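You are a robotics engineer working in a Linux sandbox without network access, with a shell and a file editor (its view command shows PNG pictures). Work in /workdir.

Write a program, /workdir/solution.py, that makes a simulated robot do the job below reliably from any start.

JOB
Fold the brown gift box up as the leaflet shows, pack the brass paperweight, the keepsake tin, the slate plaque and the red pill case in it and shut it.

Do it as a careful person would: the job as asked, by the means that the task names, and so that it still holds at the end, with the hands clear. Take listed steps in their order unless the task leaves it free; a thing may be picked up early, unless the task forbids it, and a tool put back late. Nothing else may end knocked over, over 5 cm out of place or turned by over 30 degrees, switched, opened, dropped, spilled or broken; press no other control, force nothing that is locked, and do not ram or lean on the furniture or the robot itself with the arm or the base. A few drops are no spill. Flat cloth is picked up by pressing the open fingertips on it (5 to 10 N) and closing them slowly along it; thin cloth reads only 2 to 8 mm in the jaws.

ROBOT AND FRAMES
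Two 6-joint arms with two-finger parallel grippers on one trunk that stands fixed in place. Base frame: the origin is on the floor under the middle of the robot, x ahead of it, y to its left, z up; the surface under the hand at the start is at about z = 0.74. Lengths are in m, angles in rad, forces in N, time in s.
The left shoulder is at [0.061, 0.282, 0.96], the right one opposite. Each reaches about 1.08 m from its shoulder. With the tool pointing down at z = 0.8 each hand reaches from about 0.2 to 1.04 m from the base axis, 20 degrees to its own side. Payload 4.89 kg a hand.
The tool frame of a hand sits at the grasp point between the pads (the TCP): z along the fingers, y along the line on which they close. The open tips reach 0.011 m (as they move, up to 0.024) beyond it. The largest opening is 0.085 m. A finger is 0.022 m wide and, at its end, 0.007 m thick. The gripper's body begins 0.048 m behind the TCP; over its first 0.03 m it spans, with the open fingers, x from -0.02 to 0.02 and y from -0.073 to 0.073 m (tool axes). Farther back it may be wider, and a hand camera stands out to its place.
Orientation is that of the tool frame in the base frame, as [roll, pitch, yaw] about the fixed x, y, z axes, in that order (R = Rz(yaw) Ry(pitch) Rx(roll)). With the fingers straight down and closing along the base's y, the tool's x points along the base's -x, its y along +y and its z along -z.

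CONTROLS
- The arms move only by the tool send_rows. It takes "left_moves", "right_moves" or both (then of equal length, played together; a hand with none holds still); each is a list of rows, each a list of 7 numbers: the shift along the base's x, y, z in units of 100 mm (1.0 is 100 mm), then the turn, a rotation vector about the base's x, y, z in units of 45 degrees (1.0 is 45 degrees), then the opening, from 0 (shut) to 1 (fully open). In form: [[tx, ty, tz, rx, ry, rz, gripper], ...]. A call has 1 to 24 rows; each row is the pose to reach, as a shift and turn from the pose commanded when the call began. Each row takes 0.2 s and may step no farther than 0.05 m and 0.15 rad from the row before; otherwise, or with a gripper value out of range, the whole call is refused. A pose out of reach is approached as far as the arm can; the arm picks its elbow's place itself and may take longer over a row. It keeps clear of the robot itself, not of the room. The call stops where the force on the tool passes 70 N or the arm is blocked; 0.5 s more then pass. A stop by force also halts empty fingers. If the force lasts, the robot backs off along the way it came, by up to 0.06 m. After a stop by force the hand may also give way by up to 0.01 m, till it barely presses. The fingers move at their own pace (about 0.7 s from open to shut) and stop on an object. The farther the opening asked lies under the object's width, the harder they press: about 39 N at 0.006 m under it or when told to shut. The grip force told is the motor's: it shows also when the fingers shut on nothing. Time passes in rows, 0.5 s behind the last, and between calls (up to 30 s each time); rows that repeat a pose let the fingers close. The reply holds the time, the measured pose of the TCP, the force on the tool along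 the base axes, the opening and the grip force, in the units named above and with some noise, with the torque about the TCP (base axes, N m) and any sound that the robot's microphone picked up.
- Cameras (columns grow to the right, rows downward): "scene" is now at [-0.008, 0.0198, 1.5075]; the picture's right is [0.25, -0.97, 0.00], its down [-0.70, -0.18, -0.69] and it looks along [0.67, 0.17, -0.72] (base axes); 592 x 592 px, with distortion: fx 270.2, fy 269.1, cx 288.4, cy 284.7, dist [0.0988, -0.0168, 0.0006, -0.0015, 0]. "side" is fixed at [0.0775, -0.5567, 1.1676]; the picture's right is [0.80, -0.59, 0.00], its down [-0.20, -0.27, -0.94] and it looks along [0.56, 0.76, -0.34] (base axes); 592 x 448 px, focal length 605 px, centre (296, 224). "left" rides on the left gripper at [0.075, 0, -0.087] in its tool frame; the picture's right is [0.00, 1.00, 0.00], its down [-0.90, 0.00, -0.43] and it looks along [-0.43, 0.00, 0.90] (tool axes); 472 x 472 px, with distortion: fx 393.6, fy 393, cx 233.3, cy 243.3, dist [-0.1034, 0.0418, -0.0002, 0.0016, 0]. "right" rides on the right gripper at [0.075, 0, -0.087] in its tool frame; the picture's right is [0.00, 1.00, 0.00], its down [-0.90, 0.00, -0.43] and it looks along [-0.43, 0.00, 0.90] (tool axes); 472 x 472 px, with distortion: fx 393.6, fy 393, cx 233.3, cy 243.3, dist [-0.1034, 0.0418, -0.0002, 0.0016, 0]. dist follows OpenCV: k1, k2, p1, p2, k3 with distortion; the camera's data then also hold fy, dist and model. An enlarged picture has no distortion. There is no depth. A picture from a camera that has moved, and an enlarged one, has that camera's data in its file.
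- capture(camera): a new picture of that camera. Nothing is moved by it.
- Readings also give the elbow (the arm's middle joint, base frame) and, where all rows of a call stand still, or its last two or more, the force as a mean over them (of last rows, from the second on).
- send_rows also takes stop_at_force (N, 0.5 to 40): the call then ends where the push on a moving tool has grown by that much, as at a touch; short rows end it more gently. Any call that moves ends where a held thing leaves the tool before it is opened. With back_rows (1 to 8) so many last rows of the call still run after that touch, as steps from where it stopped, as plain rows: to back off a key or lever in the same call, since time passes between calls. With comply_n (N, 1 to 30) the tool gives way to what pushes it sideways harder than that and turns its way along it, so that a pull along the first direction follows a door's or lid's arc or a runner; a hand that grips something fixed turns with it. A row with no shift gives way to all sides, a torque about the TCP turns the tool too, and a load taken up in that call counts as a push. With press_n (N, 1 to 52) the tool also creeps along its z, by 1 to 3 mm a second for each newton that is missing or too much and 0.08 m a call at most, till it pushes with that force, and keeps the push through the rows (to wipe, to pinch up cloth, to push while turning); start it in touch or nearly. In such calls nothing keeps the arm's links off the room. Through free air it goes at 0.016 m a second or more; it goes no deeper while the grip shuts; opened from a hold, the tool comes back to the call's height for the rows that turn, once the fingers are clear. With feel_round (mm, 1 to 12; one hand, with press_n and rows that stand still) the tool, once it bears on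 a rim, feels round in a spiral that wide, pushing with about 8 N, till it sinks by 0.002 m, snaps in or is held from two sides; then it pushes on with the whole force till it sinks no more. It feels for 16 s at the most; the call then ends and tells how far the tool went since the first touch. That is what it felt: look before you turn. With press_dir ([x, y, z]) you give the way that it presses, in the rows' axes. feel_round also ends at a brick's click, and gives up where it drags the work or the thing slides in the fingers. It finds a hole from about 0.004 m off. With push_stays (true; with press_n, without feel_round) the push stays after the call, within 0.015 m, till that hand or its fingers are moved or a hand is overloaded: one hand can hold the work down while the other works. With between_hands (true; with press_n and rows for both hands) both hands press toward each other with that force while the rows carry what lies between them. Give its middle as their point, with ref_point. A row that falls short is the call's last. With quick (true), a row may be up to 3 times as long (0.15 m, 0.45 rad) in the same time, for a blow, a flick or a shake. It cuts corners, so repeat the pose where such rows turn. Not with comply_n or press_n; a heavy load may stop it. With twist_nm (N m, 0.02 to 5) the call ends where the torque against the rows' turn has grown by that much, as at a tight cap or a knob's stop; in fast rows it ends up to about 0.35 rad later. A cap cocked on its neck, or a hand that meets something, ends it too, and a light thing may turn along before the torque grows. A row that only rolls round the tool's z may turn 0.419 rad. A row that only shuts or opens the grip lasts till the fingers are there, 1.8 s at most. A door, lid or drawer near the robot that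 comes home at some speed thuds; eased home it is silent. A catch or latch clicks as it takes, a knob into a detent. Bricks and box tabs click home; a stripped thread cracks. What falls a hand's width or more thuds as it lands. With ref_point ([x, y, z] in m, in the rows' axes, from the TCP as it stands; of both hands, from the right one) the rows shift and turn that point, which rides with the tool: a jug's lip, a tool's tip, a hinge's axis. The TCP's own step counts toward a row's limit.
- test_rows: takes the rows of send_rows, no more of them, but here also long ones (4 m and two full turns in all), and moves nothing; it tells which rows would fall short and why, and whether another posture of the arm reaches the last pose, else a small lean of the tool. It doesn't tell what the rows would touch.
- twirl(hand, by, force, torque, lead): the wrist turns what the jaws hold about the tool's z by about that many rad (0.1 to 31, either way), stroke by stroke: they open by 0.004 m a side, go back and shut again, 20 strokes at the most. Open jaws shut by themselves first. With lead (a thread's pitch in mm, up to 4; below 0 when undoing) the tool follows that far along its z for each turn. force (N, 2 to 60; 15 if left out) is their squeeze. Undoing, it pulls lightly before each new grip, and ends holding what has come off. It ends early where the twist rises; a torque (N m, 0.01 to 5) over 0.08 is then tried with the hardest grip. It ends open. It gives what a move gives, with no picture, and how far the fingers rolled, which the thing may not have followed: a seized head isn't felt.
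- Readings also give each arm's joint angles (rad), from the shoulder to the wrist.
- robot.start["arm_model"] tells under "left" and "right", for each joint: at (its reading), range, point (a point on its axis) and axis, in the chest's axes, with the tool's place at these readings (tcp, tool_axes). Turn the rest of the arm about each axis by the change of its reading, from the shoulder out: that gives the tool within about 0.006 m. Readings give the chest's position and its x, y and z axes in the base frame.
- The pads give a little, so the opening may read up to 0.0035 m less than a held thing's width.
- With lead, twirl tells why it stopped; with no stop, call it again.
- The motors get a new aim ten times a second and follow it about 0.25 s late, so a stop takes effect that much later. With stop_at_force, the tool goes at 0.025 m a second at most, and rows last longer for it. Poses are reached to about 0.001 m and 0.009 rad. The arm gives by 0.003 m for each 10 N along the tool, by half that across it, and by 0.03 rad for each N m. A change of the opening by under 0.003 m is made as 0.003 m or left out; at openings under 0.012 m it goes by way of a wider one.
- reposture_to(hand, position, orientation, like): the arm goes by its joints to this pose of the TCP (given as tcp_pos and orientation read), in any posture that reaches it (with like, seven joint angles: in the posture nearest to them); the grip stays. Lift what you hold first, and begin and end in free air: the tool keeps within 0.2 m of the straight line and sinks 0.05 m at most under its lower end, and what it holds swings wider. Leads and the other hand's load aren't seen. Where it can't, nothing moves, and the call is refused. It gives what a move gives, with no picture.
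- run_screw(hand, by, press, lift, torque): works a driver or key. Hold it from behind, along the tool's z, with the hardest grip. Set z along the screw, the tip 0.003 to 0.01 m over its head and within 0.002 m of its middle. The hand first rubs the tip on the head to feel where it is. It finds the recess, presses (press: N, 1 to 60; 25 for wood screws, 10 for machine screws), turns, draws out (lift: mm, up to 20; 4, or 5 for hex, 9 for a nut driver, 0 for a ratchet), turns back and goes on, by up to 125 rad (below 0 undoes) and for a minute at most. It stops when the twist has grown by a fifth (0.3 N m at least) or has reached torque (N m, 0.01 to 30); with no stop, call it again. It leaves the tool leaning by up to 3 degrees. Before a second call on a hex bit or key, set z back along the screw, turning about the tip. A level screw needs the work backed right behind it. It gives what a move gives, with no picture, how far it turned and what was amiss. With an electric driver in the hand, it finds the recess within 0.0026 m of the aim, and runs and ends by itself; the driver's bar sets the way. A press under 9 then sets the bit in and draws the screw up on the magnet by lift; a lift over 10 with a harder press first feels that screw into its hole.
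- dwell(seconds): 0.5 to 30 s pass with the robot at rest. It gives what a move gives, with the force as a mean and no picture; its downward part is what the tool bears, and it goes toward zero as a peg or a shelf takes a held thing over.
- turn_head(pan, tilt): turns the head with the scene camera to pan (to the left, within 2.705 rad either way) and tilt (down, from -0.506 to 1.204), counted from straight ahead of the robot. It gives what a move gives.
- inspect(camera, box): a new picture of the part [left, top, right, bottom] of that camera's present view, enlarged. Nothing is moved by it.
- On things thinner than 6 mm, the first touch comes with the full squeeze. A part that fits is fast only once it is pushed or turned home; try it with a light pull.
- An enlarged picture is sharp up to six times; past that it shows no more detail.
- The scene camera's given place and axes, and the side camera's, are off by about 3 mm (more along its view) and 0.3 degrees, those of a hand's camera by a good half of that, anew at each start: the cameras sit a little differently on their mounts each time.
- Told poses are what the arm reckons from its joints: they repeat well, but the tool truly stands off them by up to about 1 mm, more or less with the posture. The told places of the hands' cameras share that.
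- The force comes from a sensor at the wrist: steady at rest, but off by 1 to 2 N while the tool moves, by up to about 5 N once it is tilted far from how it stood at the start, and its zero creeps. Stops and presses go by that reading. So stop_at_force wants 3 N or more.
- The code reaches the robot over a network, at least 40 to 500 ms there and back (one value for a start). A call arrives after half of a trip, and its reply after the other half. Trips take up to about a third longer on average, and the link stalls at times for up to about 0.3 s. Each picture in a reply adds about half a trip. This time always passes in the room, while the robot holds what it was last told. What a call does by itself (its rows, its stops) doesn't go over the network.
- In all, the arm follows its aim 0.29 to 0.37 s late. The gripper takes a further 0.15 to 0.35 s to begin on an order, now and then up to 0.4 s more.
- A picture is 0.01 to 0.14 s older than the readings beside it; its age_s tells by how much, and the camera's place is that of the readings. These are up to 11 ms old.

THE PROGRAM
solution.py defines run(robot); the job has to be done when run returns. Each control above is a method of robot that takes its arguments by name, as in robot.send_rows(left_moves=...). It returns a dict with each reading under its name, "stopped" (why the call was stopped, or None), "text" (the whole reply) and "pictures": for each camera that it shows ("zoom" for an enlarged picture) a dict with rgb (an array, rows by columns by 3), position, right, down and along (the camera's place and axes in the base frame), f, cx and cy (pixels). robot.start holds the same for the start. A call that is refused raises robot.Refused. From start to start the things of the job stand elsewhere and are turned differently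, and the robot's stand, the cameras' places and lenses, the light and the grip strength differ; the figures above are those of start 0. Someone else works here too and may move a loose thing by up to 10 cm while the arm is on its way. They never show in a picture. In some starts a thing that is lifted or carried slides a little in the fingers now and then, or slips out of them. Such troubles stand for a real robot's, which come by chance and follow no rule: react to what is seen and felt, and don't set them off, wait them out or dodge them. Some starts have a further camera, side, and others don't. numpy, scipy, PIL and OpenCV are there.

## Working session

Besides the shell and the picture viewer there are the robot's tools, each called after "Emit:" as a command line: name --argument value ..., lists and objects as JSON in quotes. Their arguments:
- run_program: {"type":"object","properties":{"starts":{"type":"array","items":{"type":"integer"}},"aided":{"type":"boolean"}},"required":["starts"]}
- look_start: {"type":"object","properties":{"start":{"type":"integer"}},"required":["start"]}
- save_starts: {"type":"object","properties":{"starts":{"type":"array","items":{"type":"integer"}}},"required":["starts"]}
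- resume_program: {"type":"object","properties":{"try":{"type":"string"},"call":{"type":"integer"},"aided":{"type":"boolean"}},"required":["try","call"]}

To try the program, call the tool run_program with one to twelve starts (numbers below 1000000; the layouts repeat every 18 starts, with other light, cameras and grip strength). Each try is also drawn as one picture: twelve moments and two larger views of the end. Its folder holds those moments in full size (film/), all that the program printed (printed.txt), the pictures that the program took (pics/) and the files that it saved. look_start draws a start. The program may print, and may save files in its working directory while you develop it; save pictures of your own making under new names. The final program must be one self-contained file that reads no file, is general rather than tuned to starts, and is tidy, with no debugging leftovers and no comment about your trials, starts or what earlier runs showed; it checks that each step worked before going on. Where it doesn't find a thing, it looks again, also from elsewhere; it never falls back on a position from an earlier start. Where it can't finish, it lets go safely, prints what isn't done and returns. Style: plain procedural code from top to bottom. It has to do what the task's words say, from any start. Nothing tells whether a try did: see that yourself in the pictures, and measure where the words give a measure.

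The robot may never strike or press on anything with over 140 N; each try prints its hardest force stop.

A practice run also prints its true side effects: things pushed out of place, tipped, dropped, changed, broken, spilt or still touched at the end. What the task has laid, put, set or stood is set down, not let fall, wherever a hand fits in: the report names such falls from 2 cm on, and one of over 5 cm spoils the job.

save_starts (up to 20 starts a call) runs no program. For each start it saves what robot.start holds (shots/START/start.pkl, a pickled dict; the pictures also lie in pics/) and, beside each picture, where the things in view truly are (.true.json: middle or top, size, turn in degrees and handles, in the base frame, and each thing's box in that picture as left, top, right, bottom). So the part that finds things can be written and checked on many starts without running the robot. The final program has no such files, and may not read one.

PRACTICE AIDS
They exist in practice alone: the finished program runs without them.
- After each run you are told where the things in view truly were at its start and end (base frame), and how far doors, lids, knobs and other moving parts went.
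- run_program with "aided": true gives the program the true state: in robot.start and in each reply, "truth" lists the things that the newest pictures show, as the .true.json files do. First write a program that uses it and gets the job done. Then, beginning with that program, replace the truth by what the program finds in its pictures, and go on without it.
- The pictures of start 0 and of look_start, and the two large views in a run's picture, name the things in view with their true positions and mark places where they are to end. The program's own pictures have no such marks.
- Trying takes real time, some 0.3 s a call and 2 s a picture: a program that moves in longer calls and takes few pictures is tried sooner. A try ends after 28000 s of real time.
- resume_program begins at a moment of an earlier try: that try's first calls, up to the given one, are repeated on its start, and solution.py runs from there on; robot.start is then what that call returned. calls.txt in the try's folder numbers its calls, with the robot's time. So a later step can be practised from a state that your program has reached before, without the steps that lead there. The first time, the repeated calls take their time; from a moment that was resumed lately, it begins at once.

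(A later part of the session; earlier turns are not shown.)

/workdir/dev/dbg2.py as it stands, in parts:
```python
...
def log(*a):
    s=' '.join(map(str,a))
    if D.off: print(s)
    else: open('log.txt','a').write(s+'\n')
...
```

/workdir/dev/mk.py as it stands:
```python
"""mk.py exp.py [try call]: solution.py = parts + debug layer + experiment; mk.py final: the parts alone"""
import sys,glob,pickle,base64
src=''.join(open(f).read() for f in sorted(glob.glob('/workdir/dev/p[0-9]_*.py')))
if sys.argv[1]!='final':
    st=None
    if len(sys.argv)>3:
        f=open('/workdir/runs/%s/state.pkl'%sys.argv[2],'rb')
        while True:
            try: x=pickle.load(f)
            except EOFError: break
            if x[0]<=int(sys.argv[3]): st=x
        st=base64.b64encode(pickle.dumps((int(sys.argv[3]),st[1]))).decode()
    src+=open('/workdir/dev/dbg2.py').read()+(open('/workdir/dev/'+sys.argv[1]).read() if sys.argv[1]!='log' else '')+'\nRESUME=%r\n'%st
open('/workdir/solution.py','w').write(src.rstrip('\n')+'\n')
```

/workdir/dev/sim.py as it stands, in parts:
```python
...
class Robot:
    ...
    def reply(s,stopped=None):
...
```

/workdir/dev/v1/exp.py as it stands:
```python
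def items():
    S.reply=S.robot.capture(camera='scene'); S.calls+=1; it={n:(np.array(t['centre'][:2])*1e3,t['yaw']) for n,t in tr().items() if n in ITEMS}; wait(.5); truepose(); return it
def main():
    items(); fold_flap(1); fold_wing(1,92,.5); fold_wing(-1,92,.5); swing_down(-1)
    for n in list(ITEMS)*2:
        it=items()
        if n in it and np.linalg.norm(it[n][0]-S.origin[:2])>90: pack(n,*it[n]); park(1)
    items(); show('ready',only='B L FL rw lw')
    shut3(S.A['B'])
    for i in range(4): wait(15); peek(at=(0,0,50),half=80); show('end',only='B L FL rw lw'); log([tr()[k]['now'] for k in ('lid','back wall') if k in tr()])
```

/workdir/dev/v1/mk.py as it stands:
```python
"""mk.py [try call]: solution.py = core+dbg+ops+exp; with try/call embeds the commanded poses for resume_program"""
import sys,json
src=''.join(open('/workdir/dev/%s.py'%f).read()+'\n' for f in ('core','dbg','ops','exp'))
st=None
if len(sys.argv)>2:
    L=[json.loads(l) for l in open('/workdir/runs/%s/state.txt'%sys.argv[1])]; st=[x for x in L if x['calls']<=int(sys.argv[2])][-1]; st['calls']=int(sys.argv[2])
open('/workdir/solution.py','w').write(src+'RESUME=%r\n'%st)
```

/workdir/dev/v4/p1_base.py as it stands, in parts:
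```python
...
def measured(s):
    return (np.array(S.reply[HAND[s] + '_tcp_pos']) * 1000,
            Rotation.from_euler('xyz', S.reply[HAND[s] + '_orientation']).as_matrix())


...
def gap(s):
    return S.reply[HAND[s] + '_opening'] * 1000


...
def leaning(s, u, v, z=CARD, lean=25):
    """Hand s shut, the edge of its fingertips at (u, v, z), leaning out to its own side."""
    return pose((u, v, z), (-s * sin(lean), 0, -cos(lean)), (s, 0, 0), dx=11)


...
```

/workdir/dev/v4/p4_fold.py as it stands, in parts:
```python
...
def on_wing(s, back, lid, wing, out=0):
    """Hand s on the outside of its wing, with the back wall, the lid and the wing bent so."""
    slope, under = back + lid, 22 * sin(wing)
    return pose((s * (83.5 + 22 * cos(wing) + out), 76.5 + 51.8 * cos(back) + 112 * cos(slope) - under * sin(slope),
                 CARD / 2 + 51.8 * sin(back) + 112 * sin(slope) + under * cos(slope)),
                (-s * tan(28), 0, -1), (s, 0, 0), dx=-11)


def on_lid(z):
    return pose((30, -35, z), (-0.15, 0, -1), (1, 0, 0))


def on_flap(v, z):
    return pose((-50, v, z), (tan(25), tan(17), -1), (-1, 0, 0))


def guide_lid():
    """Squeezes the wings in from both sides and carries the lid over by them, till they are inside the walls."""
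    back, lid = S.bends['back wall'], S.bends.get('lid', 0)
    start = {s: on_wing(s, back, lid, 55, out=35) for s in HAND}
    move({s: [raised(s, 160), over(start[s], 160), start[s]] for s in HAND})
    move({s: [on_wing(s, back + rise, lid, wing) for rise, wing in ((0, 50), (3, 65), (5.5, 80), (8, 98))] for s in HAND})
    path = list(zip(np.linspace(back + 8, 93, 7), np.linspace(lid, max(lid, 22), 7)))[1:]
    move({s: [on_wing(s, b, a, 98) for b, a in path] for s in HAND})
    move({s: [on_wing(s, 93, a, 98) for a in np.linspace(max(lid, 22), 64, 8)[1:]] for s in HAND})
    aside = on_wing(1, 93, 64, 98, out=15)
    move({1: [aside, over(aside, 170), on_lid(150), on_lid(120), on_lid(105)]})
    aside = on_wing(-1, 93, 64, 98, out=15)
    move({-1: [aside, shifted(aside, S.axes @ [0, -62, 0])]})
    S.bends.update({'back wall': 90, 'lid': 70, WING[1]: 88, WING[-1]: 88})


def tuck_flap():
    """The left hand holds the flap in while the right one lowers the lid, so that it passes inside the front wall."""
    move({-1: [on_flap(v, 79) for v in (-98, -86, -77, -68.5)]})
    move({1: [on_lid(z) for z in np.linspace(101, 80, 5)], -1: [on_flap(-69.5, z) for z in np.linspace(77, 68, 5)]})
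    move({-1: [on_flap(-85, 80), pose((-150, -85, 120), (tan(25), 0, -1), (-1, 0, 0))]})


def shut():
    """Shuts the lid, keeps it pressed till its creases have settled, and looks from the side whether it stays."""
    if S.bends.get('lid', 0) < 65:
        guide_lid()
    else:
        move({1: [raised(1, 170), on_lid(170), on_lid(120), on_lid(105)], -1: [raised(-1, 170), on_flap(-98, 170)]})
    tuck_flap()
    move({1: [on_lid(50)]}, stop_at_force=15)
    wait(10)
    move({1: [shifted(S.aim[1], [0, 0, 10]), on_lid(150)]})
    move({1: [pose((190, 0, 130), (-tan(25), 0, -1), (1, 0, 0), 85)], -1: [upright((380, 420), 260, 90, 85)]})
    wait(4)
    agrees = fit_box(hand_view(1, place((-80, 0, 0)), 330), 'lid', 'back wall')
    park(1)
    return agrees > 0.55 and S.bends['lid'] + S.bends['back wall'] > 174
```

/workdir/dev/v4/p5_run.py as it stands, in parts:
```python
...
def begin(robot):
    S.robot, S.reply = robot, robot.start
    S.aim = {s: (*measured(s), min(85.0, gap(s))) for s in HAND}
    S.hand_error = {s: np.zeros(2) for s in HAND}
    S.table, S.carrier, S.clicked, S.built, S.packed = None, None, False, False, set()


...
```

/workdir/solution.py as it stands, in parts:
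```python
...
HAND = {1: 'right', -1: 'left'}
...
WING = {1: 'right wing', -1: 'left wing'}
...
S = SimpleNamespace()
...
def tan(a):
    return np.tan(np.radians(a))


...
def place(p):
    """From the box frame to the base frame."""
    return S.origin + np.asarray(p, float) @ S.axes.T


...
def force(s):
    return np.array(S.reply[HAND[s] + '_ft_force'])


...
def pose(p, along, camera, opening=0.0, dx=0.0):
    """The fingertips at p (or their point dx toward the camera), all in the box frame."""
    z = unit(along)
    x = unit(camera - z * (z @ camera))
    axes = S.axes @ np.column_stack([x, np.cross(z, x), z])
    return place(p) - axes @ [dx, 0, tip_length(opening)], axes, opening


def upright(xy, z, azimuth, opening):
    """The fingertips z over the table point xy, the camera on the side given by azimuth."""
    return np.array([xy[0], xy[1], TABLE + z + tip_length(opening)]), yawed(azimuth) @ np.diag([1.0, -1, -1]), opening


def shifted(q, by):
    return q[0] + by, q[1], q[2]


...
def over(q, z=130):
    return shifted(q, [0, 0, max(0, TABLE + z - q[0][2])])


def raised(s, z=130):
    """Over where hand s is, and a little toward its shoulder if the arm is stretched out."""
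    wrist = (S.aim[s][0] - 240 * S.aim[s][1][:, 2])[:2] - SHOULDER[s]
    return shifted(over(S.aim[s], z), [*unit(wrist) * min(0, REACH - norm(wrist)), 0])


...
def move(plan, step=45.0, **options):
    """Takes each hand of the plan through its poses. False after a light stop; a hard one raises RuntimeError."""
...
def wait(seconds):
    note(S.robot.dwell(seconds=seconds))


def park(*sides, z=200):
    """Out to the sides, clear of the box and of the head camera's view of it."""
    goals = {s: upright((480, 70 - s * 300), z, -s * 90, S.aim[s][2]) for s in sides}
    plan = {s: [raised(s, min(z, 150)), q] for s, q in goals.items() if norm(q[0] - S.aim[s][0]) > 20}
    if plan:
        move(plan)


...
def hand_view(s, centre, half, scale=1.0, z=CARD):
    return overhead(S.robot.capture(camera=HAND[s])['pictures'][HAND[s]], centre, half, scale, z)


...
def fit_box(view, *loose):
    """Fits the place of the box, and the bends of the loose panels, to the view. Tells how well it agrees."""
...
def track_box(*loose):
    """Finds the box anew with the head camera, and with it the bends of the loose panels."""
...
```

```bash
cd /workdir; python3 - <<'E'
p='dev/p4_fold.py'
s=open(p).read()
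old=s[s.index('def guide_lid():'):s.index('def tuck_flap():')]
new='''def guide_lid():
    """Squeezes the wings in from both sides and carries the lid over by them, till they are inside the walls."""
    back, lid = S.bends['back wall'], S.bends['lid']
    start = {s: on_wing(s, back, lid, 55, out=35) for s in HAND}
    move({s: [raised(s, 160), over(start[s], 160), start[s]] for s in HAND})
    free = force(1) - force(-1)
    move({s: [on_wing(s, back + rise, lid, wing) for rise, wing in ((0, 50), (3, 65), (5.5, 80), (8, 98))] for s in HAND})
    for goal in (93, max(lid, 22)), (93, 64):
        move({s: [on_wing(s, *bends, 98) for bends in np.linspace((back + 8, lid), goal, 8)[1:]] for s in HAND})
        back, lid = goal[0] - 8, goal[1]
        if (force(1) - force(-1) - free) @ S.axes[:, 0] < 3.5:
            move({s: [on_wing(s, *goal, 98, out=45), over(on_wing(s, *goal, 98, out=45), 190)] for s in HAND})
            return False
    aside = on_wing(1, 93, 64, 98, out=15)
    move({1: [aside, over(aside, 170), on_lid(150), on_lid(120), on_lid(105)]})
    aside = on_wing(-1, 93, 64, 98, out=15)
    move({-1: [aside, shifted(aside, S.axes @ [0, -62, 0])]})
    return True


'''
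s=s.replace(old,new)
old=s[s.index('def shut():'):]
new='''def measure_lid():
    """Finds how the lid stands after it has sprung back."""
    park(*HAND)
    S.bends.update({'back wall': 45, 'lid': 20, WING[1]: 52, WING[-1]: 52})
    track_box('lid', 'back wall')


def shut():
    """Shuts the lid, keeps it pressed till its creases have settled, and looks from the side whether it stays."""
    if S.lid_moved:
        measure_lid()
    S.lid_moved = True
    S.bends.setdefault('lid', 0)
    if S.bends['back wall'] + S.bends['lid'] > 150:
        move({1: [raised(1, 170), on_lid(170), on_lid(120), on_lid(105)], -1: [raised(-1, 170), on_flap(-98, 170)]})
    elif not guide_lid():
        return False
    tuck_flap()
    move({1: [on_lid(50)]}, stop_at_force=15)
    wait(10)
    move({1: [shifted(S.aim[1], [0, 0, 10]), on_lid(150)]})
    move({1: [pose((190, 0, 130), (-tan(25), 0, -1), (1, 0, 0), 85)], -1: [upright((380, 420), 260, 90, 85)]})
    wait(4)
    S.bends.update({'back wall': 90, 'lid': 70, WING[1]: 88, WING[-1]: 88})
    agrees = fit_box(hand_view(1, place((-80, 0, 0)), 330), 'lid', 'back wall')
    park(1)
    return agrees > 0.55 and S.bends['lid'] + S.bends['back wall'] > 174
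'''
s=s.replace(old,new)
open(p,'w').write(s)
p='dev/p5_run.py'
s=open(p).read()
s=s.replace("""    S.table, S.carrier, S.clicked, S.built, S.packed = None, None, False, False, set()
""","""    S.table, S.carrier, S.packed = None, None, set()
    S.clicked, S.built, S.lid_moved = False, False, False
""")
open(p,'w').write(s)
E
python3 dev/mk.py log; python3 -c "import ast;ast.parse(open('/workdir/solution.py').read())"
```

```text
(no output)
```

Emit:
run_program --starts '[124,128,134,146]' --aided true

```text
start 124: the program ran to its end; ended at 684 s after 327 calls; force stops 0; side effects: none; picture: runs/053_start124/film.png
truly, at the start (base frame, m): brown gift box middle [0.503, 0.222, 0.741], turned 9.0 degrees; brass paperweight middle [0.704, -0.061, 0.748], turned 73.0 degrees; brown gift box inside top [0.503, 0.224, 0.743], turned 9.0 degrees; keepsake tin middle [0.472, -0.029, 0.749], turned 177.0 degrees; slate plaque middle [0.734, 0.01, 0.748], turned 77.0 degrees; red pill case middle [0.615, -0.031, 0.748], turned -141.0 degrees; brown gift box right back ear middle [0.597, 0.341, 0.741], turned to 0.0 degrees (shut 90.0, open 0.0); brown gift box right side middle [0.614, 0.24, 0.741], turned to -0.0 degrees (shut 90.0, open 0.0); brown gift box right lid wing middle [0.57, 0.438, 0.741], turned to 0.0 degrees (shut 90.0, open 0.0); brown gift box inner wall middle [0.529, 0.064, 0.741], turned to -0.0 degrees (shut 90.0, open 0.0); blue column middle [0.548, -0.36, 0.767], turned -90.0 degrees; brown gift box back wall middle [0.487, 0.323, 0.741], turned to -0.0 degrees (shut 90.0, open 0.0); brown gift box wall top middle [0.525, 0.092, 0.741], turned to -0.0 degrees (shut 90.0, open 0.0); brown gift box lid middle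 [0.471, 0.419, 0.741], turned to 0.0 degrees (shut 90.0, open 0.0); brown gift box right front ear middle [0.63, 0.139, 0.741], turned to -0.0 degrees (shut 90.0, open 0.0); gold star middle [0.438, -0.38, 0.77], turned -90.0 degrees
truly, at the end (base frame, m): brown gift box middle [0.466, 0.056, 0.741], turned -92.0 degrees; brass paperweight middle [0.495, 0.056, 0.751], turned 40.0 degrees; brown gift box inside top [0.468, 0.056, 0.743], turned -92.0 degrees; keepsake tin middle [0.439, 0.059, 0.752], turned 96.0 degrees; slate plaque middle [0.468, 0.106, 0.751], turned -3.0 degrees; red pill case middle [0.464, 0.007, 0.751], turned 178.0 degrees; blue column middle [0.548, -0.36, 0.767], turned -90.0 degrees; gold star middle [0.438, -0.38, 0.77], turned -90.0 degrees; brown gift box right side middle [0.462, -0.03, 0.767], turned to 89.6 degrees (shut 90.0, open 0.0); brown gift box right lid wing middle [0.465, -0.027, 0.77], turned to 87.9 degrees (shut 90.0, open 0.0); silver collar middle [0.513, -0.42, 0.746], turned -90.0 degrees; brown gift box left side middle [0.47, 0.143, 0.767], turned to 89.9 degrees (shut 90.0, open 0.0); brown gift box left lid wing middle [0.472, 0.139, 0.77], turned to 88.0 degrees (shut 90.0, open 0.0); brown gift box right back ear middle [0.537, -0.005, 0.767], turned to 89.9 degrees (shut 90.0, open 0.0); wide foot ring middle [0.598, -0.415, 0.747], turned -90.0 degrees; brown gift box right front ear middle [0.39, 0.002, 0.767], turned to 89.6 degrees (shut 90.0, open 0.0)
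truly, parts that move: brown gift box right back ear turns from 90 (shut) to 0 (open) degrees: 0 at the start, -27.8 to 144.9 on the way, 89.9 at the end; brown gift box right side turns from 90 (shut) to 0 (open) degrees: -0 at the start, -0 to 146.2 on the way, 89.6 at the end; brown gift box right lid wing turns from 90 (shut) to 0 (open) degrees: 0 at the start, 0 to 95.7 on the way, 87.9 at the end; brown gift box inner wall turns from 90 (shut) to 0 (open) degrees: -0 at the start, -0 to 133.3 on the way, 86 at the end; brown gift box back wall turns from 90 (shut) to 0 (open) degrees: -0 at the start, -1.1 to 90.4 on the way, 90.4 at the end; brown gift box wall top turns from 90 (shut) to 0 (open) degrees: -0 at the start, -1.4 to 95.2 on the way, 93.2 at the end; brown gift box lid turns from 90 (shut) to 0 (open) degrees: 0 at the start, 0 to 92.1 on the way, 92.1 at the end; brown gift box right front ear turns from 90 (shut) to 0 (open) degrees: -0 at the start, -27.9 to 145 on the way, 89.6 at the end
The box is folded, packed and shut.

start 128: the program ran to its end; ended at 309 s after 148 calls; force stops 1, the hardest at 105 N; side effects: none; picture: runs/053_start128/film.png
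truly, at the start (base frame, m): brown gift box middle [0.534, 0.082, 0.741], turned -95.0 degrees; brass paperweight middle [0.603, -0.203, 0.748], turned 76.0 degrees; brown gift box inside top [0.536, 0.082, 0.743], turned -95.0 degrees; keepsake tin middle [0.497, -0.188, 0.749], turned -98.0 degrees; slate plaque middle [0.695, -0.197, 0.748], turned -159.0 degrees; red pill case middle [0.77, -0.308, 0.748], turned -66.0 degrees; brown gift box left back ear middle [0.644, 0.186, 0.741], turned to 0.0 degrees (shut 90.0, open 0.0); brown gift box left side middle [0.543, 0.194, 0.741], turned to -0.0 degrees (shut 90.0, open 0.0); blue column middle [0.598, -0.51, 0.767], turned -90.0 degrees; brown gift box back wall middle [0.636, 0.074, 0.741], turned to -0.0 degrees (shut 90.0, open 0.0); brown gift box left lid wing middle [0.744, 0.167, 0.741], turned to 0.0 degrees (shut 90.0, open 0.0); brown gift box lid middle [0.733, 0.066, 0.741], turned to 0.0 degrees (shut 90.0, open 0.0); brown gift box left front ear middle [0.441, 0.202, 0.741], turned to -0.0 degrees (shut 90.0, open 0.0); gold star middle [0.488, -0.53, 0.77], turned -90.0 degrees; wide foot ring middle [0.648, -0.565, 0.747], turned -90.0 degrees; brown gift box front wall middle [0.432, 0.091, 0.741], turned to -0.0 degrees (shut 90.0, open 0.0)
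truly, at the end (base frame, m): brown gift box middle [0.522, 0.073, 0.742], turned -88.0 degrees; brass paperweight middle [0.603, -0.203, 0.748], turned 76.0 degrees; brown gift box inside top [0.524, 0.073, 0.743], turned -88.0 degrees; keepsake tin middle [0.497, -0.188, 0.749], turned -98.0 degrees; slate plaque middle [0.695, -0.197, 0.748], turned -159.0 degrees; red pill case middle [0.77, -0.308, 0.748], turned -66.0 degrees; brown gift box left side middle [0.519, 0.16, 0.767], turned to 89.8 degrees (shut 90.0, open 0.0); brown gift box right side middle [0.525, -0.013, 0.767], turned to 89.8 degrees (shut 90.0, open 0.0); brown gift box left front ear middle [0.447, 0.128, 0.767], turned to 89.6 degrees (shut 90.0, open 0.0); brown gift box right front ear middle [0.451, 0.014, 0.767], turned to 89.6 degrees (shut 90.0, open 0.0); brown gift box left back ear middle [0.596, 0.134, 0.767], turned to 84.2 degrees (shut 90.0, open 0.0); wheel guard middle [0.568, 0.635, 0.773], turned 0.0 degrees; brown gift box right back ear middle [0.6, 0.017, 0.767], turned to 84.6 degrees (shut 90.0, open 0.0); brown gift box wall top middle [0.449, 0.071, 0.792], turned to 93.4 degrees (shut 90.0, open 0.0); brown gift box inner wall middle [0.453, 0.071, 0.767], turned to 85.8 degrees (shut 90.0, open 0.0); brown gift box front wall middle [0.445, 0.071, 0.767], turned to 89.5 degrees (shut 90.0, open 0.0)
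truly, parts that move: brown gift box left back ear turns from 90 (shut) to 0 (open) degrees: 0 at the start, -24.8 to 144.2 on the way, 84.2 at the end; brown gift box left side turns from 90 (shut) to 0 (open) degrees: -0 at the start, -0 to 145.1 on the way, 89.8 at the end; brown gift box back wall turns from 90 (shut) to 0 (open) degrees: -0 at the start, -0.8 to -0 on the way, -0.2 at the end; brown gift box left lid wing turns from 90 (shut) to 0 (open) degrees: 0 at the start, 0 to 0 on the way, 0 at the end; brown gift box lid turns from 90 (shut) to 0 (open) degrees: 0 at the start, 0 to 0 on the way, -0 at the end; brown gift box left front ear turns from 90 (shut) to 0 (open) degrees: -0 at the start, -24.8 to 147.4 on the way, 89.6 at the end; brown gift box front wall turns from 90 (shut) to 0 (open) degrees: -0 at the start, -0 to 90.5 on the way, 89.5 at the end; brown gift box right back ear turns from 90 (shut) to 0 (open) degrees: 0 at the start, -28.9 to 144.6 on the way, 84.6 at the end
lock_front: stopped in row 2 (left hand): the force on the tool passed its limit at 105 N (the readings are from after the stop); the commanded pose is now the measured one
lock_front: the box was not found as it should be
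lock_front: the box was not found as it should be
Not done: lock the front wall, crease the back wall, bend the left wing, bend the right wing, bend the flap, set the body down, pack the gifts, shut the lid.

start 134: the program ran to its end; ended at 718 s after 306 calls; force stops 0; side effects: none; picture: runs/053_start134/film.png
truly, at the start (base frame, m): brown gift box middle [0.667, 0.101, 0.741], turned 102.0 degrees; brass paperweight middle [0.746, -0.282, 0.748], turned -160.0 degrees; brown gift box inside top [0.665, 0.1, 0.743], turned 102.0 degrees; keepsake tin middle [0.709, -0.199, 0.749], turned -119.0 degrees; slate plaque middle [0.841, -0.053, 0.748], turned 3.0 degrees; red pill case middle [0.517, -0.178, 0.748], turned -81.0 degrees; blue column middle [0.648, -0.51, 0.767], turned -90.0 degrees; gold star middle [0.538, -0.53, 0.77], turned -90.0 degrees; silver collar middle [0.613, -0.57, 0.746], turned -90.0 degrees; wide foot ring middle [0.698, -0.565, 0.747], turned -90.0 degrees; brown gift box right back ear middle [0.544, 0.189, 0.741], turned to 0.0 degrees (shut 90.0, open 0.0); brown gift box right lid wing middle [0.448, 0.158, 0.741], turned to 0.0 degrees (shut 90.0, open 0.0); brown gift box right side middle [0.644, 0.21, 0.741], turned to -0.0 degrees (shut 90.0, open 0.0); brown gift box back wall middle [0.567, 0.079, 0.741], turned to -0.0 degrees (shut 90.0, open 0.0); name plate middle [0.523, -0.645, 0.761], turned -90.0 degrees; award plinth middle [0.65, -0.665, 0.798], turned -90.0 degrees
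truly, at the end (base frame, m): brown gift box middle [0.464, 0.059, 0.741], turned -92.0 degrees; brass paperweight middle [0.491, 0.06, 0.751], turned 118.0 degrees; brown gift box inside top [0.466, 0.059, 0.743], turned -92.0 degrees; keepsake tin middle [0.438, 0.063, 0.752], turned 158.0 degrees; slate plaque middle [0.466, 0.111, 0.751], turned -3.0 degrees; red pill case middle [0.462, 0.011, 0.751], turned -3.0 degrees; brown gift box right side middle [0.461, -0.027, 0.767], turned to 89.7 degrees (shut 90.0, open 0.0); brown gift box right lid wing middle [0.463, -0.023, 0.77], turned to 87.9 degrees (shut 90.0, open 0.0); brown gift box left side middle [0.468, 0.146, 0.767], turned to 89.6 degrees (shut 90.0, open 0.0); brown gift box left lid wing middle [0.47, 0.142, 0.77], turned to 87.9 degrees (shut 90.0, open 0.0); brown gift box right back ear middle [0.535, -0.002, 0.767], turned to 90.0 degrees (shut 90.0, open 0.0); brown gift box right front ear middle [0.388, 0.005, 0.767], turned to 89.6 degrees (shut 90.0, open 0.0); brown gift box left back ear middle [0.54, 0.114, 0.767], turned to 90.0 degrees (shut 90.0, open 0.0); brown gift box left front ear middle [0.393, 0.12, 0.767], turned to 89.6 degrees (shut 90.0, open 0.0); brown gift box lid middle [0.469, 0.059, 0.789], turned to 92.0 degrees (shut 90.0, open 0.0); wheel guard middle [0.618, 0.635, 0.773], turned 0.0 degrees
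truly, parts that move: brown gift box right back ear turns from 90 (shut) to 0 (open) degrees: 0 at the start, -27.9 to 146 on the way, 90 at the end; brown gift box right lid wing turns from 90 (shut) to 0 (open) degrees: 0 at the start, 0 to 98.9 on the way, 87.9 at the end; brown gift box right side turns from 90 (shut) to 0 (open) degrees: -0 at the start, -0 to 146.7 on the way, 89.7 at the end; brown gift box back wall turns from 90 (shut) to 0 (open) degrees: -0 at the start, -0.2 to 90.5 on the way, 90.5 at the end; brown gift box left lid wing turns from 90 (shut) to 0 (open) degrees: 0 at the start, 0 to 95 on the way, 87.9 at the end; brown gift box left back ear turns from 90 (shut) to 0 (open) degrees: 0 at the start, -27.9 to 145.4 on the way, 90 at the end; brown gift box left side turns from 90 (shut) to 0 (open) degrees: -0 at the start, -0 to 146.6 on the way, 89.6 at the end; brown gift box lid turns from 90 (shut) to 0 (open) degrees: 0 at the start, 0 to 92 on the way, 92 at the end
The box is folded, packed and shut.

start 146: the program ran to its end; ended at 600 s after 263 calls; force stops 0; side effects: none; picture: runs/053_start146/film.png
truly, at the start (base frame, m): brown gift box middle [0.534, 0.082, 0.741], turned -95.0 degrees; brass paperweight middle [0.603, -0.203, 0.748], turned 76.0 degrees; brown gift box inside top [0.536, 0.082, 0.743], turned -95.0 degrees; keepsake tin middle [0.497, -0.188, 0.749], turned -98.0 degrees; slate plaque middle [0.695, -0.197, 0.748], turned -159.0 degrees; red pill case middle [0.77, -0.308, 0.748], turned -66.0 degrees; blue column middle [0.598, -0.51, 0.767], turned -90.0 degrees; gold star middle [0.488, -0.53, 0.77], turned -90.0 degrees; wide foot ring middle [0.648, -0.565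, 0.747], turned -90.0 degrees; silver collar middle [0.563, -0.57, 0.746], turned -90.0 degrees; brown gift box left side middle [0.543, 0.194, 0.741], turned to -0.0 degrees (shut 90.0, open 0.0); brown gift box left front ear middle [0.441, 0.202, 0.741], turned to -0.0 degrees (shut 90.0, open 0.0); brown gift box left back ear middle [0.644, 0.186, 0.741], turned to 0.0 degrees (shut 90.0, open 0.0); award plinth middle [0.6, -0.665, 0.798], turned -90.0 degrees; brown gift box front wall middle [0.432, 0.091, 0.741], turned to -0.0 degrees (shut 90.0, open 0.0); brown gift box back wall middle [0.636, 0.074, 0.741], turned to -0.0 degrees (shut 90.0, open 0.0)
truly, at the end (base frame, m): brown gift box middle [0.466, 0.059, 0.741], turned -93.0 degrees; brass paperweight middle [0.498, 0.059, 0.751], turned 3.0 degrees; brown gift box inside top [0.468, 0.059, 0.743], turned -93.0 degrees; keepsake tin middle [0.44, 0.063, 0.752], turned 179.0 degrees; slate plaque middle [0.47, 0.113, 0.751], turned 176.0 degrees; red pill case middle [0.465, 0.011, 0.751], turned -3.0 degrees; brown gift box right side middle [0.462, -0.028, 0.767], turned to 89.6 degrees (shut 90.0, open 0.0); brown gift box right lid wing middle [0.465, -0.024, 0.77], turned to 87.9 degrees (shut 90.0, open 0.0); brown gift box left side middle [0.47, 0.145, 0.767], turned to 89.8 degrees (shut 90.0, open 0.0); brown gift box left lid wing middle [0.472, 0.141, 0.77], turned to 87.9 degrees (shut 90.0, open 0.0); brown gift box right back ear middle [0.537, -0.003, 0.767], turned to 90.0 degrees (shut 90.0, open 0.0); brown gift box right front ear middle [0.39, 0.005, 0.767], turned to 89.6 degrees (shut 90.0, open 0.0); brown gift box left back ear middle [0.542, 0.113, 0.767], turned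 to 90.0 degrees (shut 90.0, open 0.0); brown gift box left front ear middle [0.396, 0.12, 0.767], turned to 89.6 degrees (shut 90.0, open 0.0); wheel guard middle [0.568, 0.635, 0.773], turned 0.0 degrees; brown gift box lid middle [0.471, 0.059, 0.79], turned to 91.9 degrees (shut 90.0, open 0.0)
truly, parts that move: brown gift box left side turns from 90 (shut) to 0 (open) degrees: -0 at the start, -0 to 146.7 on the way, 89.8 at the end; brown gift box left front ear turns from 90 (shut) to 0 (open) degrees: -0 at the start, -27.9 to 146.2 on the way, 89.6 at the end; brown gift box left back ear turns from 90 (shut) to 0 (open) degrees: 0 at the start, -27.9 to 144.8 on the way, 90 at the end; brown gift box front wall turns from 90 (shut) to 0 (open) degrees: -0 at the start, -0.1 to 90.5 on the way, 89.5 at the end; brown gift box back wall turns from 90 (shut) to 0 (open) degrees: -0 at the start, -0.5 to 90.5 on the way, 90.5 at the end; brown gift box right back ear turns from 90 (shut) to 0 (open) degrees: 0 at the start, -28.1 to 143.9 on the way, 90 at the end; brown gift box right side turns from 90 (shut) to 0 (open) degrees: -0 at the start, -0 to 146.9 on the way, 89.6 at the end; brown gift box right lid wing turns from 90 (shut) to 0 (open) degrees: 0 at the start, 0 to 97.5 on the way, 87.9 at the end
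The box is folded, packed and shut.
```

```bash
cd /workdir; cut -c1-170 runs/053_start128/log.txt | grep -v "gift#"; for r in 124 134 146; do sed -n '/== shut/,$p' runs/053_start$r/log.txt | grep -v "let_go\|park\|dwell" | cut -c1-150 | head -6; done
```

```text
== find_blank  #0
#1 t3 stand_back:2 @534,82,-95 
  fit#4 529.8,84.8,-94.7 moved [-0.8 -3.   1.3] a=0.94 err [-2.  -4.1] 0.3
== make_room  #4
#5 t6 stand_back:2 
== lay_straight  #6
#7 t12 slide_blank:13 
#8 t13 slide_blank:14 L-0,-2,9 R-0,-1,13 
#9 t15 slide_blank:15 @522,70,-90 
  fit#10 517.7,71.9,-90.2 moved [1.2 0.8 0. ] a=0.91 err [-2.3 -3.9] 0.2
== make_room  #10
#11 t19 stand_back:2 
== calibrate  #12
#13 t22 stand_back:2 
  fit#14 517.2,71.9,-90.1 moved [-0.5  0.   0.1] a=0.94 err [-2.2 -4.8] -0.1
#15 t26 calibrate:8 
  fit#16 523.5,69.4,-90.2 moved [ 6.2 -2.5 -0.1] a=0.93 err [0.2 1.9] 0.2
#17 t32 calibrate:8 
  fit#18 521.0,73.4,-90.4 moved [-2.5  4.  -0.2] a=0.93 err [-3.8 -0.7] -0.0
#19 t37 park:5 
== fold_side (1,) #19
#20 t40 take_hold:5 
  fit#21 522.5,71.4,-90.4 moved [ 0.2  0.  -0.1] a=0.88 err [-1.8  0.8] -0.0
#22 t42 take_hold:8 
#23 t44 press:2 L1,2,29 
  fit#24 522.5,71.4,-90.3 moved [0.  0.  0.1] a=0.90 err [-2.   0.8] 0.1
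#25 t47 nudge_up:4 L-1,1,30 
#26 t48 nudge_up:7 L-1,2,29 R1,-1,6 
#27 t49 nudge_up:9 @521,72,-90 L-7,-1,30 R20,-0,7 
#28 t51 nudge_up:11 RS=36 L-8,-2,31 R16,-0,6 
#29 t52 nudge_up:13 RS=13 L-8,-2,31 
#30 t53 nudge_up:16 L-7,-2,31 
#31 t56 push_up:2 RS=92 L-8,-2,31 R4,-0,-2 
#32 t58 overbend:4 RS=144 rf=-17 rb=-17 L-8,-1,30 R12,-2,12 
#33 t66 overbend:5 RS=147 rf=-29 rb=-29 L-8,-1,31 R9,-1,8 
#34 t68 overbend:6 RS=87 rf=-13 rb=-13 L-8,-2,31 
#35 t70 park:5 L-8,-2,31 
  fit#36 522.2,74.2,-90.1 moved [-0.2  2.8  0.2] a=0.88 err [-1.4  0.4] -0.1 RS=88(86.6)
== fold_side (-1,) #36
#37 t73 take_hold:5 L-7,-1,31 
#38 t75 take_hold:8 L-7,-2,31 
#39 t76 press:2 L-7,-1,30 R-1,2,28 
#40 t80 park:5 R-1,1,31 
  fit#41 522.2,74.2,-90.2 moved [ 0.   0.  -0.1] a=0.92 err [-2.   0.6] 0.0
#42 t83 nudge_up:4 R-0,1,31 
#43 t84 nudge_up:7 L-1,-1,3 R-1,1,31 
#44 t85 nudge_up:9 L-18,-1,5 R1,1,31 
#45 t87 nudge_up:11 LS=3 R3,0,31 
#46 t88 nudge_up:13 R3,1,31 
#47 t89 nudge_up:7 L-1,0,4 R3,1,31 
#48 t90 nudge_up:9 L-17,-1,6 R4,1,32 
#49 t92 nudge_up:11 LS=43 @521,70,-90 L-11,-0,5 R6,1,31 
#50 t93 nudge_up:13 LS=17 R5,1,31 
#51 t94 nudge_up:16 R5,1,31 
#52 t97 push_up:2 LS=90 L-4,1,-1 R5,1,32 
#53 t99 overbend:4 LS=142 lf=-14 lb=-14 L-7,-2,11 R5,1,31 
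#54 t107 overbend:5 LS=145 lf=-25 lb=-25 L-5,-1,8 R5,1,31 
#55 t109 overbend:6 LS=85 lf=-11 lb=-11 R5,0,32 
#56 t111 park:5 R5,1,31 
  fit#57 522.5,72.4,-90.1 moved [ 0.2 -1.8  0.1] a=0.91 err [-1.6  1.3] -0.1 LS=86(85.3)
== fold_ears (-1,) #57
  fit#58 522.2,72.4,-90.2 moved [-0.2  0.  -0.1] a=0.90 err [-1.6  1. ] -0.2
#59 t117 fold_ears:5 R4,1,32 
#60 t118 fold_ears:5 R4,1,32 
#61 t124 fold_ears:6 LS=80 lb=144 R3,1,32 
#62 t130 fold_ears:7 R3,1,31 
#63 t133 fold_ears:8 lb=84 R2,1,31 
#64 t137 fold_ears:5 R2,0,32 
#65 t143 fold_ears:6 lf=147 R2,1,31 
#66 t149 fold_ears:7 R1,0,31 
#67 t152 fold_ears:8 lf=86 R2,1,31 
#68 t154 fold_ears:9 R1,0,31 
  fit#69 518.5,71.7,-90.3 moved [-3.8 -0.8 -0.1] a=0.86 err [-0.  -2.5] -0.4
#70 t158 park:5 R2,1,31 
== fold_ears (1,) #70
#71 t160 take_hold:5 R0,0,31 
#72 t162 take_hold:8 R1,0,32 
#73 t163 press:2 L1,2,28 R1,1,31 
#74 t166 park:5 L0,0,31 
  fit#75 522.2,73.4,-89.9 moved [0.  1.  0.3] a=0.90 err [-1.6  1.2] 0.1
#76 t172 fold_ears:5 L1,0,32 
#77 t173 fold_ears:5 L1,-0,32 
#78 t178 fold_ears:6 RS=82 rb=145 L-2,-0,32 
#79 t185 fold_ears:7 L-2,-0,32 
#80 t188 fold_ears:8 rb=85 L-1,0,31 
#81 t192 fold_ears:5 L1,-0,32 
#82 t197 fold_ears:6 rf=145 L1,0,32 
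#83 t204 fold_ears:7 RS=81 L1,0,32 
#84 t207 fold_ears:8 rf=85 L0,-0,32 
#85 t208 fold_ears:9 L1,-0,32 
  fit#86 520.2,71.4,-90.6 moved [-2.  -2.  -0.8] a=0.65 err [ 0.4 -0.8] -0.6
#87 t212 park:5 L-2,-0,31 
== curl_front  #87
  fit#88 522.2,73.9,-89.9 moved [0.  0.5 0. ] a=0.88 err [-2.1  1.2] 0.1
#89 t216 nudge_up:4 L-1,-1,32 
#90 t217 nudge_up:7 L-2,-0,32 R2,-2,8 
#91 t218 nudge_up:9 @523,72,-89 L-3,4,30 R1,-18,6 
#92 t220 nudge_up:11 T=14 I=26 @526,72,-89 L-2,10,28 R4,-19,10 
#93 t221 nudge_up:13 T=1 I=8 L-2,9,29 
#94 t222 nudge_up:16 L-2,9,29 
#95 t225 push_up:2 F=9 T=15 I=64 L-2,9,29 R-0,-3,1 
#96 t227 overbend:4 F=2 T=13 I=134 L-2,9,29 R-1,-4,2 
#97 t229 overbend:5 L-2,8,29 R-1,-3,1 
#98 t232 overbend:6 T=3 I=75 L-2,8,29 
#99 t235 park:5 L-3,7,30 
  fit#100 527.0,74.4,-89.7 moved [4.8 0.5 0.2] a=0.87 err [-2.2  1.6] -0.6 I=128(74.9)
== lift_front  #100
  fit#101 526.5,74.7,-89.7 moved [-0.5  0.2  0. ] a=0.87 err [-2.5  1.1] -0.6
#102 t238 lift_front:8 L-2,6,30 
#103 t240 lift_front:9 L-3,6,30 
#104 t242 lift_front:10 F=79 T=0 I=30 rf=87 @524,72,-89 L-1,4,30 R-1,-2,-6 
#105 t244 lift_front:11 F=38 I=65 rf=85 L-1,4,30 R3,-1,1 
#106 t245 lift_front:12 L-1,4,30 
#107 t246 lift_front:13 L-1,4,30 
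#108 t248 park:5 L-2,4,30 
  fit#109 525.2,74.2,-89.7 moved [-1.2 -0.5  0. ] a=0.87 err [-2.4  1.2] -0.4 F=37(36.9)
== lock_front  #109
  fit#110 525.2,74.4,-89.7 moved [0.  0.2 0. ] a=0.87 err [-2.6  1.2] -0.4
#111 t252 lock_front:3 T=2 I=71 g0/36 L-1,4,30 R-2,-3,3 
#112 t254 lock_front:4 F=86 rf=89 lf=89 g0/36 L-1,4,30 R-3,-5,1 
#113 t256 lock_front:5 F=90 T=8 I=106 g0/36 L-1,3,31 R-1,-2,6 
#114 t258 lock_front:7 I=110 rf=91 lf=91 g0/30 L-1,4,30 R-1,-2,6 
#115 t260 lock_front:8 T=11 RS=83 LS=83 g0/31 L-1,4,30 R1,-3,13 
#116 t262 lock_front:7 I=116 g0/26 L-1,3,30 R1,-1,10 
#117 t263 lock_front:8 T=21 RS=85 LS=85 g0/25 L-1,4,30 R1,-1,17 
#118 t265 lock_front:7 T=25 I=121 g0/22 L-1,4,30 R1,1,10 
#119 t266 lock_front:8 T=34 I=124 RS=87 LS=87 g0/20 L-1,4,30 R-0,-1,14 
#120 t268 lock_front:7 T=47 I=122 g0/15 L-1,3,30 R-0,1,6 
#121 t269 lock_front:8 T=50 g0/14 L-1,3,30 R0,-1,7 
#122 t271 lock_front:9 T=58 g0/9 L-1,3,30 R0,-2,5 
#123 t273 press_tabs:3 R-1,-1,4 
#124 t275 press:2 T=60 I=120 L2,4,35 R-0,0,3 
#125 t276 press_tabs:6 T=95 I=86 RS=90 LS=90 L1,6,51 heard: click, click 
#126 t280 press_tabs:7 L1,6,51 
#127 t281 press_tabs:8 L0,6,51 R1,-2,1 
#128 t282 press_tabs:9 L1,6,50 R-0,-3,1 
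#129 t283 press_tabs:12 @523,74,-88 L-3,2,2 R1,-2,1 !!stopped in row 2 (left hand): the force on the tool passed its limit at 105 N (the reading 
  EXC RuntimeError('stopped in row 2 (left hand): the force on the tool passed its limit at 105 N (the readings are from after the stop); the commanded pose
#130 t284 let_go:5 
#131 t286 let_go:6 
#132 t288 park:5 
#133 t291 take_hold:5 
  fit#134 525.2,80.2,-89.7 moved [0.  5.8 0. ] a=0.40 err [-6.7  3. ] -1.6
  fit#136 524.3,75.0,-88.2 moved [ 5.5 -0.5 -0.2] a=0.39 err [-1.5  2.1] -0.1
  EXC RuntimeError('the box was not found as it should be')
#137 t294 let_go:5 
#138 t295 let_go:6 
#139 t298 park:5 
#140 t300 take_hold:5 
  fit#141 524.8,76.0,-88.8 moved [ 0.5  1.  -0.6] a=0.37 err [-2.5  2.6] -0.7
  fit#143 524.0,75.5,-88.7 moved [ 5.2  0.  -0.7] a=0.39 err [-2.   1.9] -0.6
  EXC RuntimeError('the box was not found as it should be')
#144 t303 let_go:5 
#145 t304 let_go:6 
#146 t306 park:5 
#147 t308 let_go:5 
#148 t309 let_go:6 
== shut  #308
#309 t642 guide_lid:4 
#310 t643 guide_lid:6 B=46 rw=92 lw=92 L-6,0,-1 R5,0,-0 
#311 t645 guide_lid:8 rb=90 lb=90 L=21 rw=95 @462,59,-90 L-5,0,2 R4,1,-0 
#312 t648 guide_lid:8 L=63 L-4,-1,3 R3,1,1 
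#313 t650 guide_lid:14 L=65 rw=88 lw=88 @462,57,-90 
== shut  #287
#288 t672 guide_lid:4 
#289 t674 guide_lid:6 B=44 rw=94 lw=91 L-5,2,-1 R5,-1,0 
#290 t676 guide_lid:8 rb=90 lb=90 L=22 rw=97 @460,62,-90 L-3,3,-0 R4,1,1 
#291 t679 guide_lid:8 L=63 L-3,2,1 R4,-0,1 
#292 t682 guide_lid:14 L=65 rw=88 lw=88 
== shut  #244
#245 t554 guide_lid:4 
#246 t556 guide_lid:6 B=46 rw=93 lw=91 L-4,1,-0 R7,-0,-1 
#247 t559 guide_lid:8 rb=90 lb=90 L=23 rw=95 @462,61,-91 L-4,1,2 R5,1,-1 
#248 t561 guide_lid:8 L=65 rw=98 R5,-0,0 
#249 t564 guide_lid:14 rw=88 lw=88 
```

```bash
cd /workdir; cat dev/e25.py; cat > dev/e26.py <<'E'

def run(robot):
    begin(robot)
    def tell(t):
        log(t,'meas',(measured(-1)[0]-S.origin)@S.axes,'aim',(S.aim[-1][0]-S.origin)@S.axes,'F',force(-1),'gap',gap(-1),'R',(measured(1)[0]-S.origin)@S.axes,force(1), S.reply['left_joint angles'])
    tell('start')
    top = leaning(-1, -55, -68.5, 57, 22)
    log('top',(top[0]-S.origin)@S.axes)
    try: move({-1: [shifted(top, [0, 0, 10]), over(top, 130)]})
    except RuntimeError as e: log(e)
    tell('after'); log(S.reply['text'])
E
python3 dev/mk.py e26.py 053_start128 128
```

```text
def run(robot):
    begin(robot)
    for st in STEPS[:2]: attempt(*st[1:])
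    let_go()
    print(open('log.txt').read()[-2600:])
```

Emit:
resume_program --try "053_start128" --call 128 --aided true

```text
start 128: the program ran to its end; ended at 283 s after 1 calls; force stops 1, the hardest at 116 N; side effects: gift box front is still touched; gift box inner is still touched; gift box roll is still touched; picture: runs/054_start128/film.png
truly, at the start (base frame, m): brown gift box middle [0.534, 0.082, 0.741], turned -95.0 degrees; brass paperweight middle [0.603, -0.203, 0.748], turned 76.0 degrees; brown gift box inside top [0.536, 0.082, 0.743], turned -95.0 degrees; keepsake tin middle [0.497, -0.188, 0.749], turned -98.0 degrees; slate plaque middle [0.695, -0.197, 0.748], turned -159.0 degrees; red pill case middle [0.77, -0.308, 0.748], turned -66.0 degrees; brown gift box left back ear middle [0.644, 0.186, 0.741], turned to 0.0 degrees (shut 90.0, open 0.0); brown gift box left side middle [0.543, 0.194, 0.741], turned to -0.0 degrees (shut 90.0, open 0.0); blue column middle [0.598, -0.51, 0.767], turned -90.0 degrees; brown gift box back wall middle [0.636, 0.074, 0.741], turned to -0.0 degrees (shut 90.0, open 0.0); brown gift box left lid wing middle [0.744, 0.167, 0.741], turned to 0.0 degrees (shut 90.0, open 0.0); brown gift box lid middle [0.733, 0.066, 0.741], turned to 0.0 degrees (shut 90.0, open 0.0); brown gift box left front ear middle [0.441, 0.202, 0.741], turned to -0.0 degrees (shut 90.0, open 0.0); gold star middle [0.488, -0.53, 0.77], turned -90.0 degrees; wide foot ring middle [0.648, -0.565, 0.747], turned -90.0 degrees; brown gift box front wall middle [0.432, 0.091, 0.741], turned to -0.0 degrees (shut 90.0, open 0.0)
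truly, at the end (base frame, m): brown gift box middle [0.523, 0.074, 0.742], turned -88.0 degrees; brass paperweight middle [0.603, -0.203, 0.748], turned 76.0 degrees; brown gift box inside top [0.525, 0.074, 0.743], turned -88.0 degrees; keepsake tin middle [0.497, -0.188, 0.749], turned -98.0 degrees; slate plaque middle [0.695, -0.197, 0.748], turned -159.0 degrees; red pill case middle [0.77, -0.308, 0.748], turned -66.0 degrees; brown gift box front wall middle [0.446, 0.071, 0.767], turned to 89.5 degrees (shut 90.0, open 0.0); brown gift box inner wall middle [0.453, 0.071, 0.767], turned to 85.6 degrees (shut 90.0, open 0.0); brown gift box wall top middle [0.45, 0.071, 0.792], turned to 94.9 degrees (shut 90.0, open 0.0); brown gift box right front ear middle [0.452, 0.014, 0.767], turned to 89.6 degrees (shut 90.0, open 0.0); brown gift box left front ear middle [0.448, 0.129, 0.767], turned to 89.6 degrees (shut 90.0, open 0.0); brown gift box left side middle [0.52, 0.16, 0.767], turned to 89.8 degrees (shut 90.0, open 0.0); brown gift box right side middle [0.526, -0.013, 0.767], turned to 89.8 degrees (shut 90.0, open 0.0); brown gift box left back ear middle [0.597, 0.135, 0.767], turned to 84.2 degrees (shut 90.0, open 0.0); brown gift box right back ear middle [0.601, 0.018, 0.767], turned to 84.6 degrees (shut 90.0, open 0.0); brown gift box back wall middle [0.625, 0.078, 0.742], turned to -0.2 degrees (shut 90.0, open 0.0)
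truly, parts that move: brown gift box left back ear turns from 90 (shut) to 0 (open) degrees: 0 at the start, -24.8 to 144.2 on the way, 84.2 at the end; brown gift box left side turns from 90 (shut) to 0 (open) degrees: -0 at the start, -0 to 145.1 on the way, 89.8 at the end; brown gift box back wall turns from 90 (shut) to 0 (open) degrees: -0 at the start, -0.8 to -0 on the way, -0.2 at the end; brown gift box left lid wing turns from 90 (shut) to 0 (open) degrees: 0 at the start, 0 to 0 on the way, 0 at the end; brown gift box lid turns from 90 (shut) to 0 (open) degrees: 0 at the start, 0 to 0 on the way, -0 at the end; brown gift box left front ear turns from 90 (shut) to 0 (open) degrees: -0 at the start, -24.8 to 147.4 on the way, 89.6 at the end; brown gift box front wall turns from 90 (shut) to 0 (open) degrees: -0 at the start, -0 to 90.5 on the way, 89.5 at the end; brown gift box right back ear turns from 90 (shut) to 0 (open) degrees: 0 at the start, -28.9 to 144.6 on the way, 84.6 at the end
```

```bash
cd /workdir; cat runs/054_start128/log.txt | cut -c1-400
```

```text
start meas [-54.  -69.6  76.3] aim [-53.9 -68.5 130. ] F [ 6.4 -1.  50.1] gap 0.0 R [ 19.3 -74.4  30.8] [-2.6  0.   0.6] [0.161, 0.283, 0.0, 2.325, 2.697, 1.187, -1.395]
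top [-53.9 -68.5  83.8]
#129 t283 run:7 F=90 T=95 I=86 RS=90 LS=90 rf=90 lf=90 rb=85 lb=84 @523,74,-88 L-2,2,2 !!stopped in row 2 (left hand): the force on the tool passed its limit at 116 N (the reading 
stopped in row 2 (left hand): the force on the tool passed its limit at 116 N (the readings are from after the stop); the commanded pose is now the measured one
after meas [-55.5 -67.5  72.5] aim [-55.5 -67.5  72.5] F [2.  1.7 1.8] gap 0.0 R [ 18.5 -75.1  31. ] [-1.4  0.1  0.1] [0.161, 0.291, 0.0, 2.325, 2.71, 1.194, -1.395]
clock: 283.2
left_tcp_pos: [0.4574, 0.1296, 0.8125]
left_orientation: [3.112, 0.386, 1.562]
left_ft_force: [2.0, 1.7, 1.8]
left_torque: [-0.26, 0.06, -0.07]
left_opening: 0.0
left_finger_force: 28.9
left_joint angles: [0.161, 0.291, 0.0, 2.325, 2.71, 1.194, -1.395]
left_elbow: [0.18, 0.3931, 1.367]
right_tcp_pos: [0.4502, 0.0555, 0.771]
right_orientation: [-3.138, 0.005, -1.544]
right_ft_force: [-1.4, 0.1, 0.1]
right_torque: [0.0, 0.04, 0.15]
right_opening: 0.0096
right_finger_force: 36.0
right_joint angles: [0.663, 0.607, 0.0, 1.822, 2.435, 1.569, -0.934]
right_elbow: [0.247, -0.2651, 1.3091]
left joints allow a turn about the tool's z of: [1.571, -4.363]
chest position: [0.0, 0.0, 0.9601]
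chest axes: [[1.0, -0.0001, -0.0001], [0.0001, 1.0, 0.0], [0.0001, 0.0, 1.0]]
head pan, tilt: [0.099, 0.901]
stops so far: 1, the hardest at 116 N
stopped in row 2 (left hand): the force on the tool passed its limit at 116 N (the readings are from after the stop); the commanded pose is now the measured one
```

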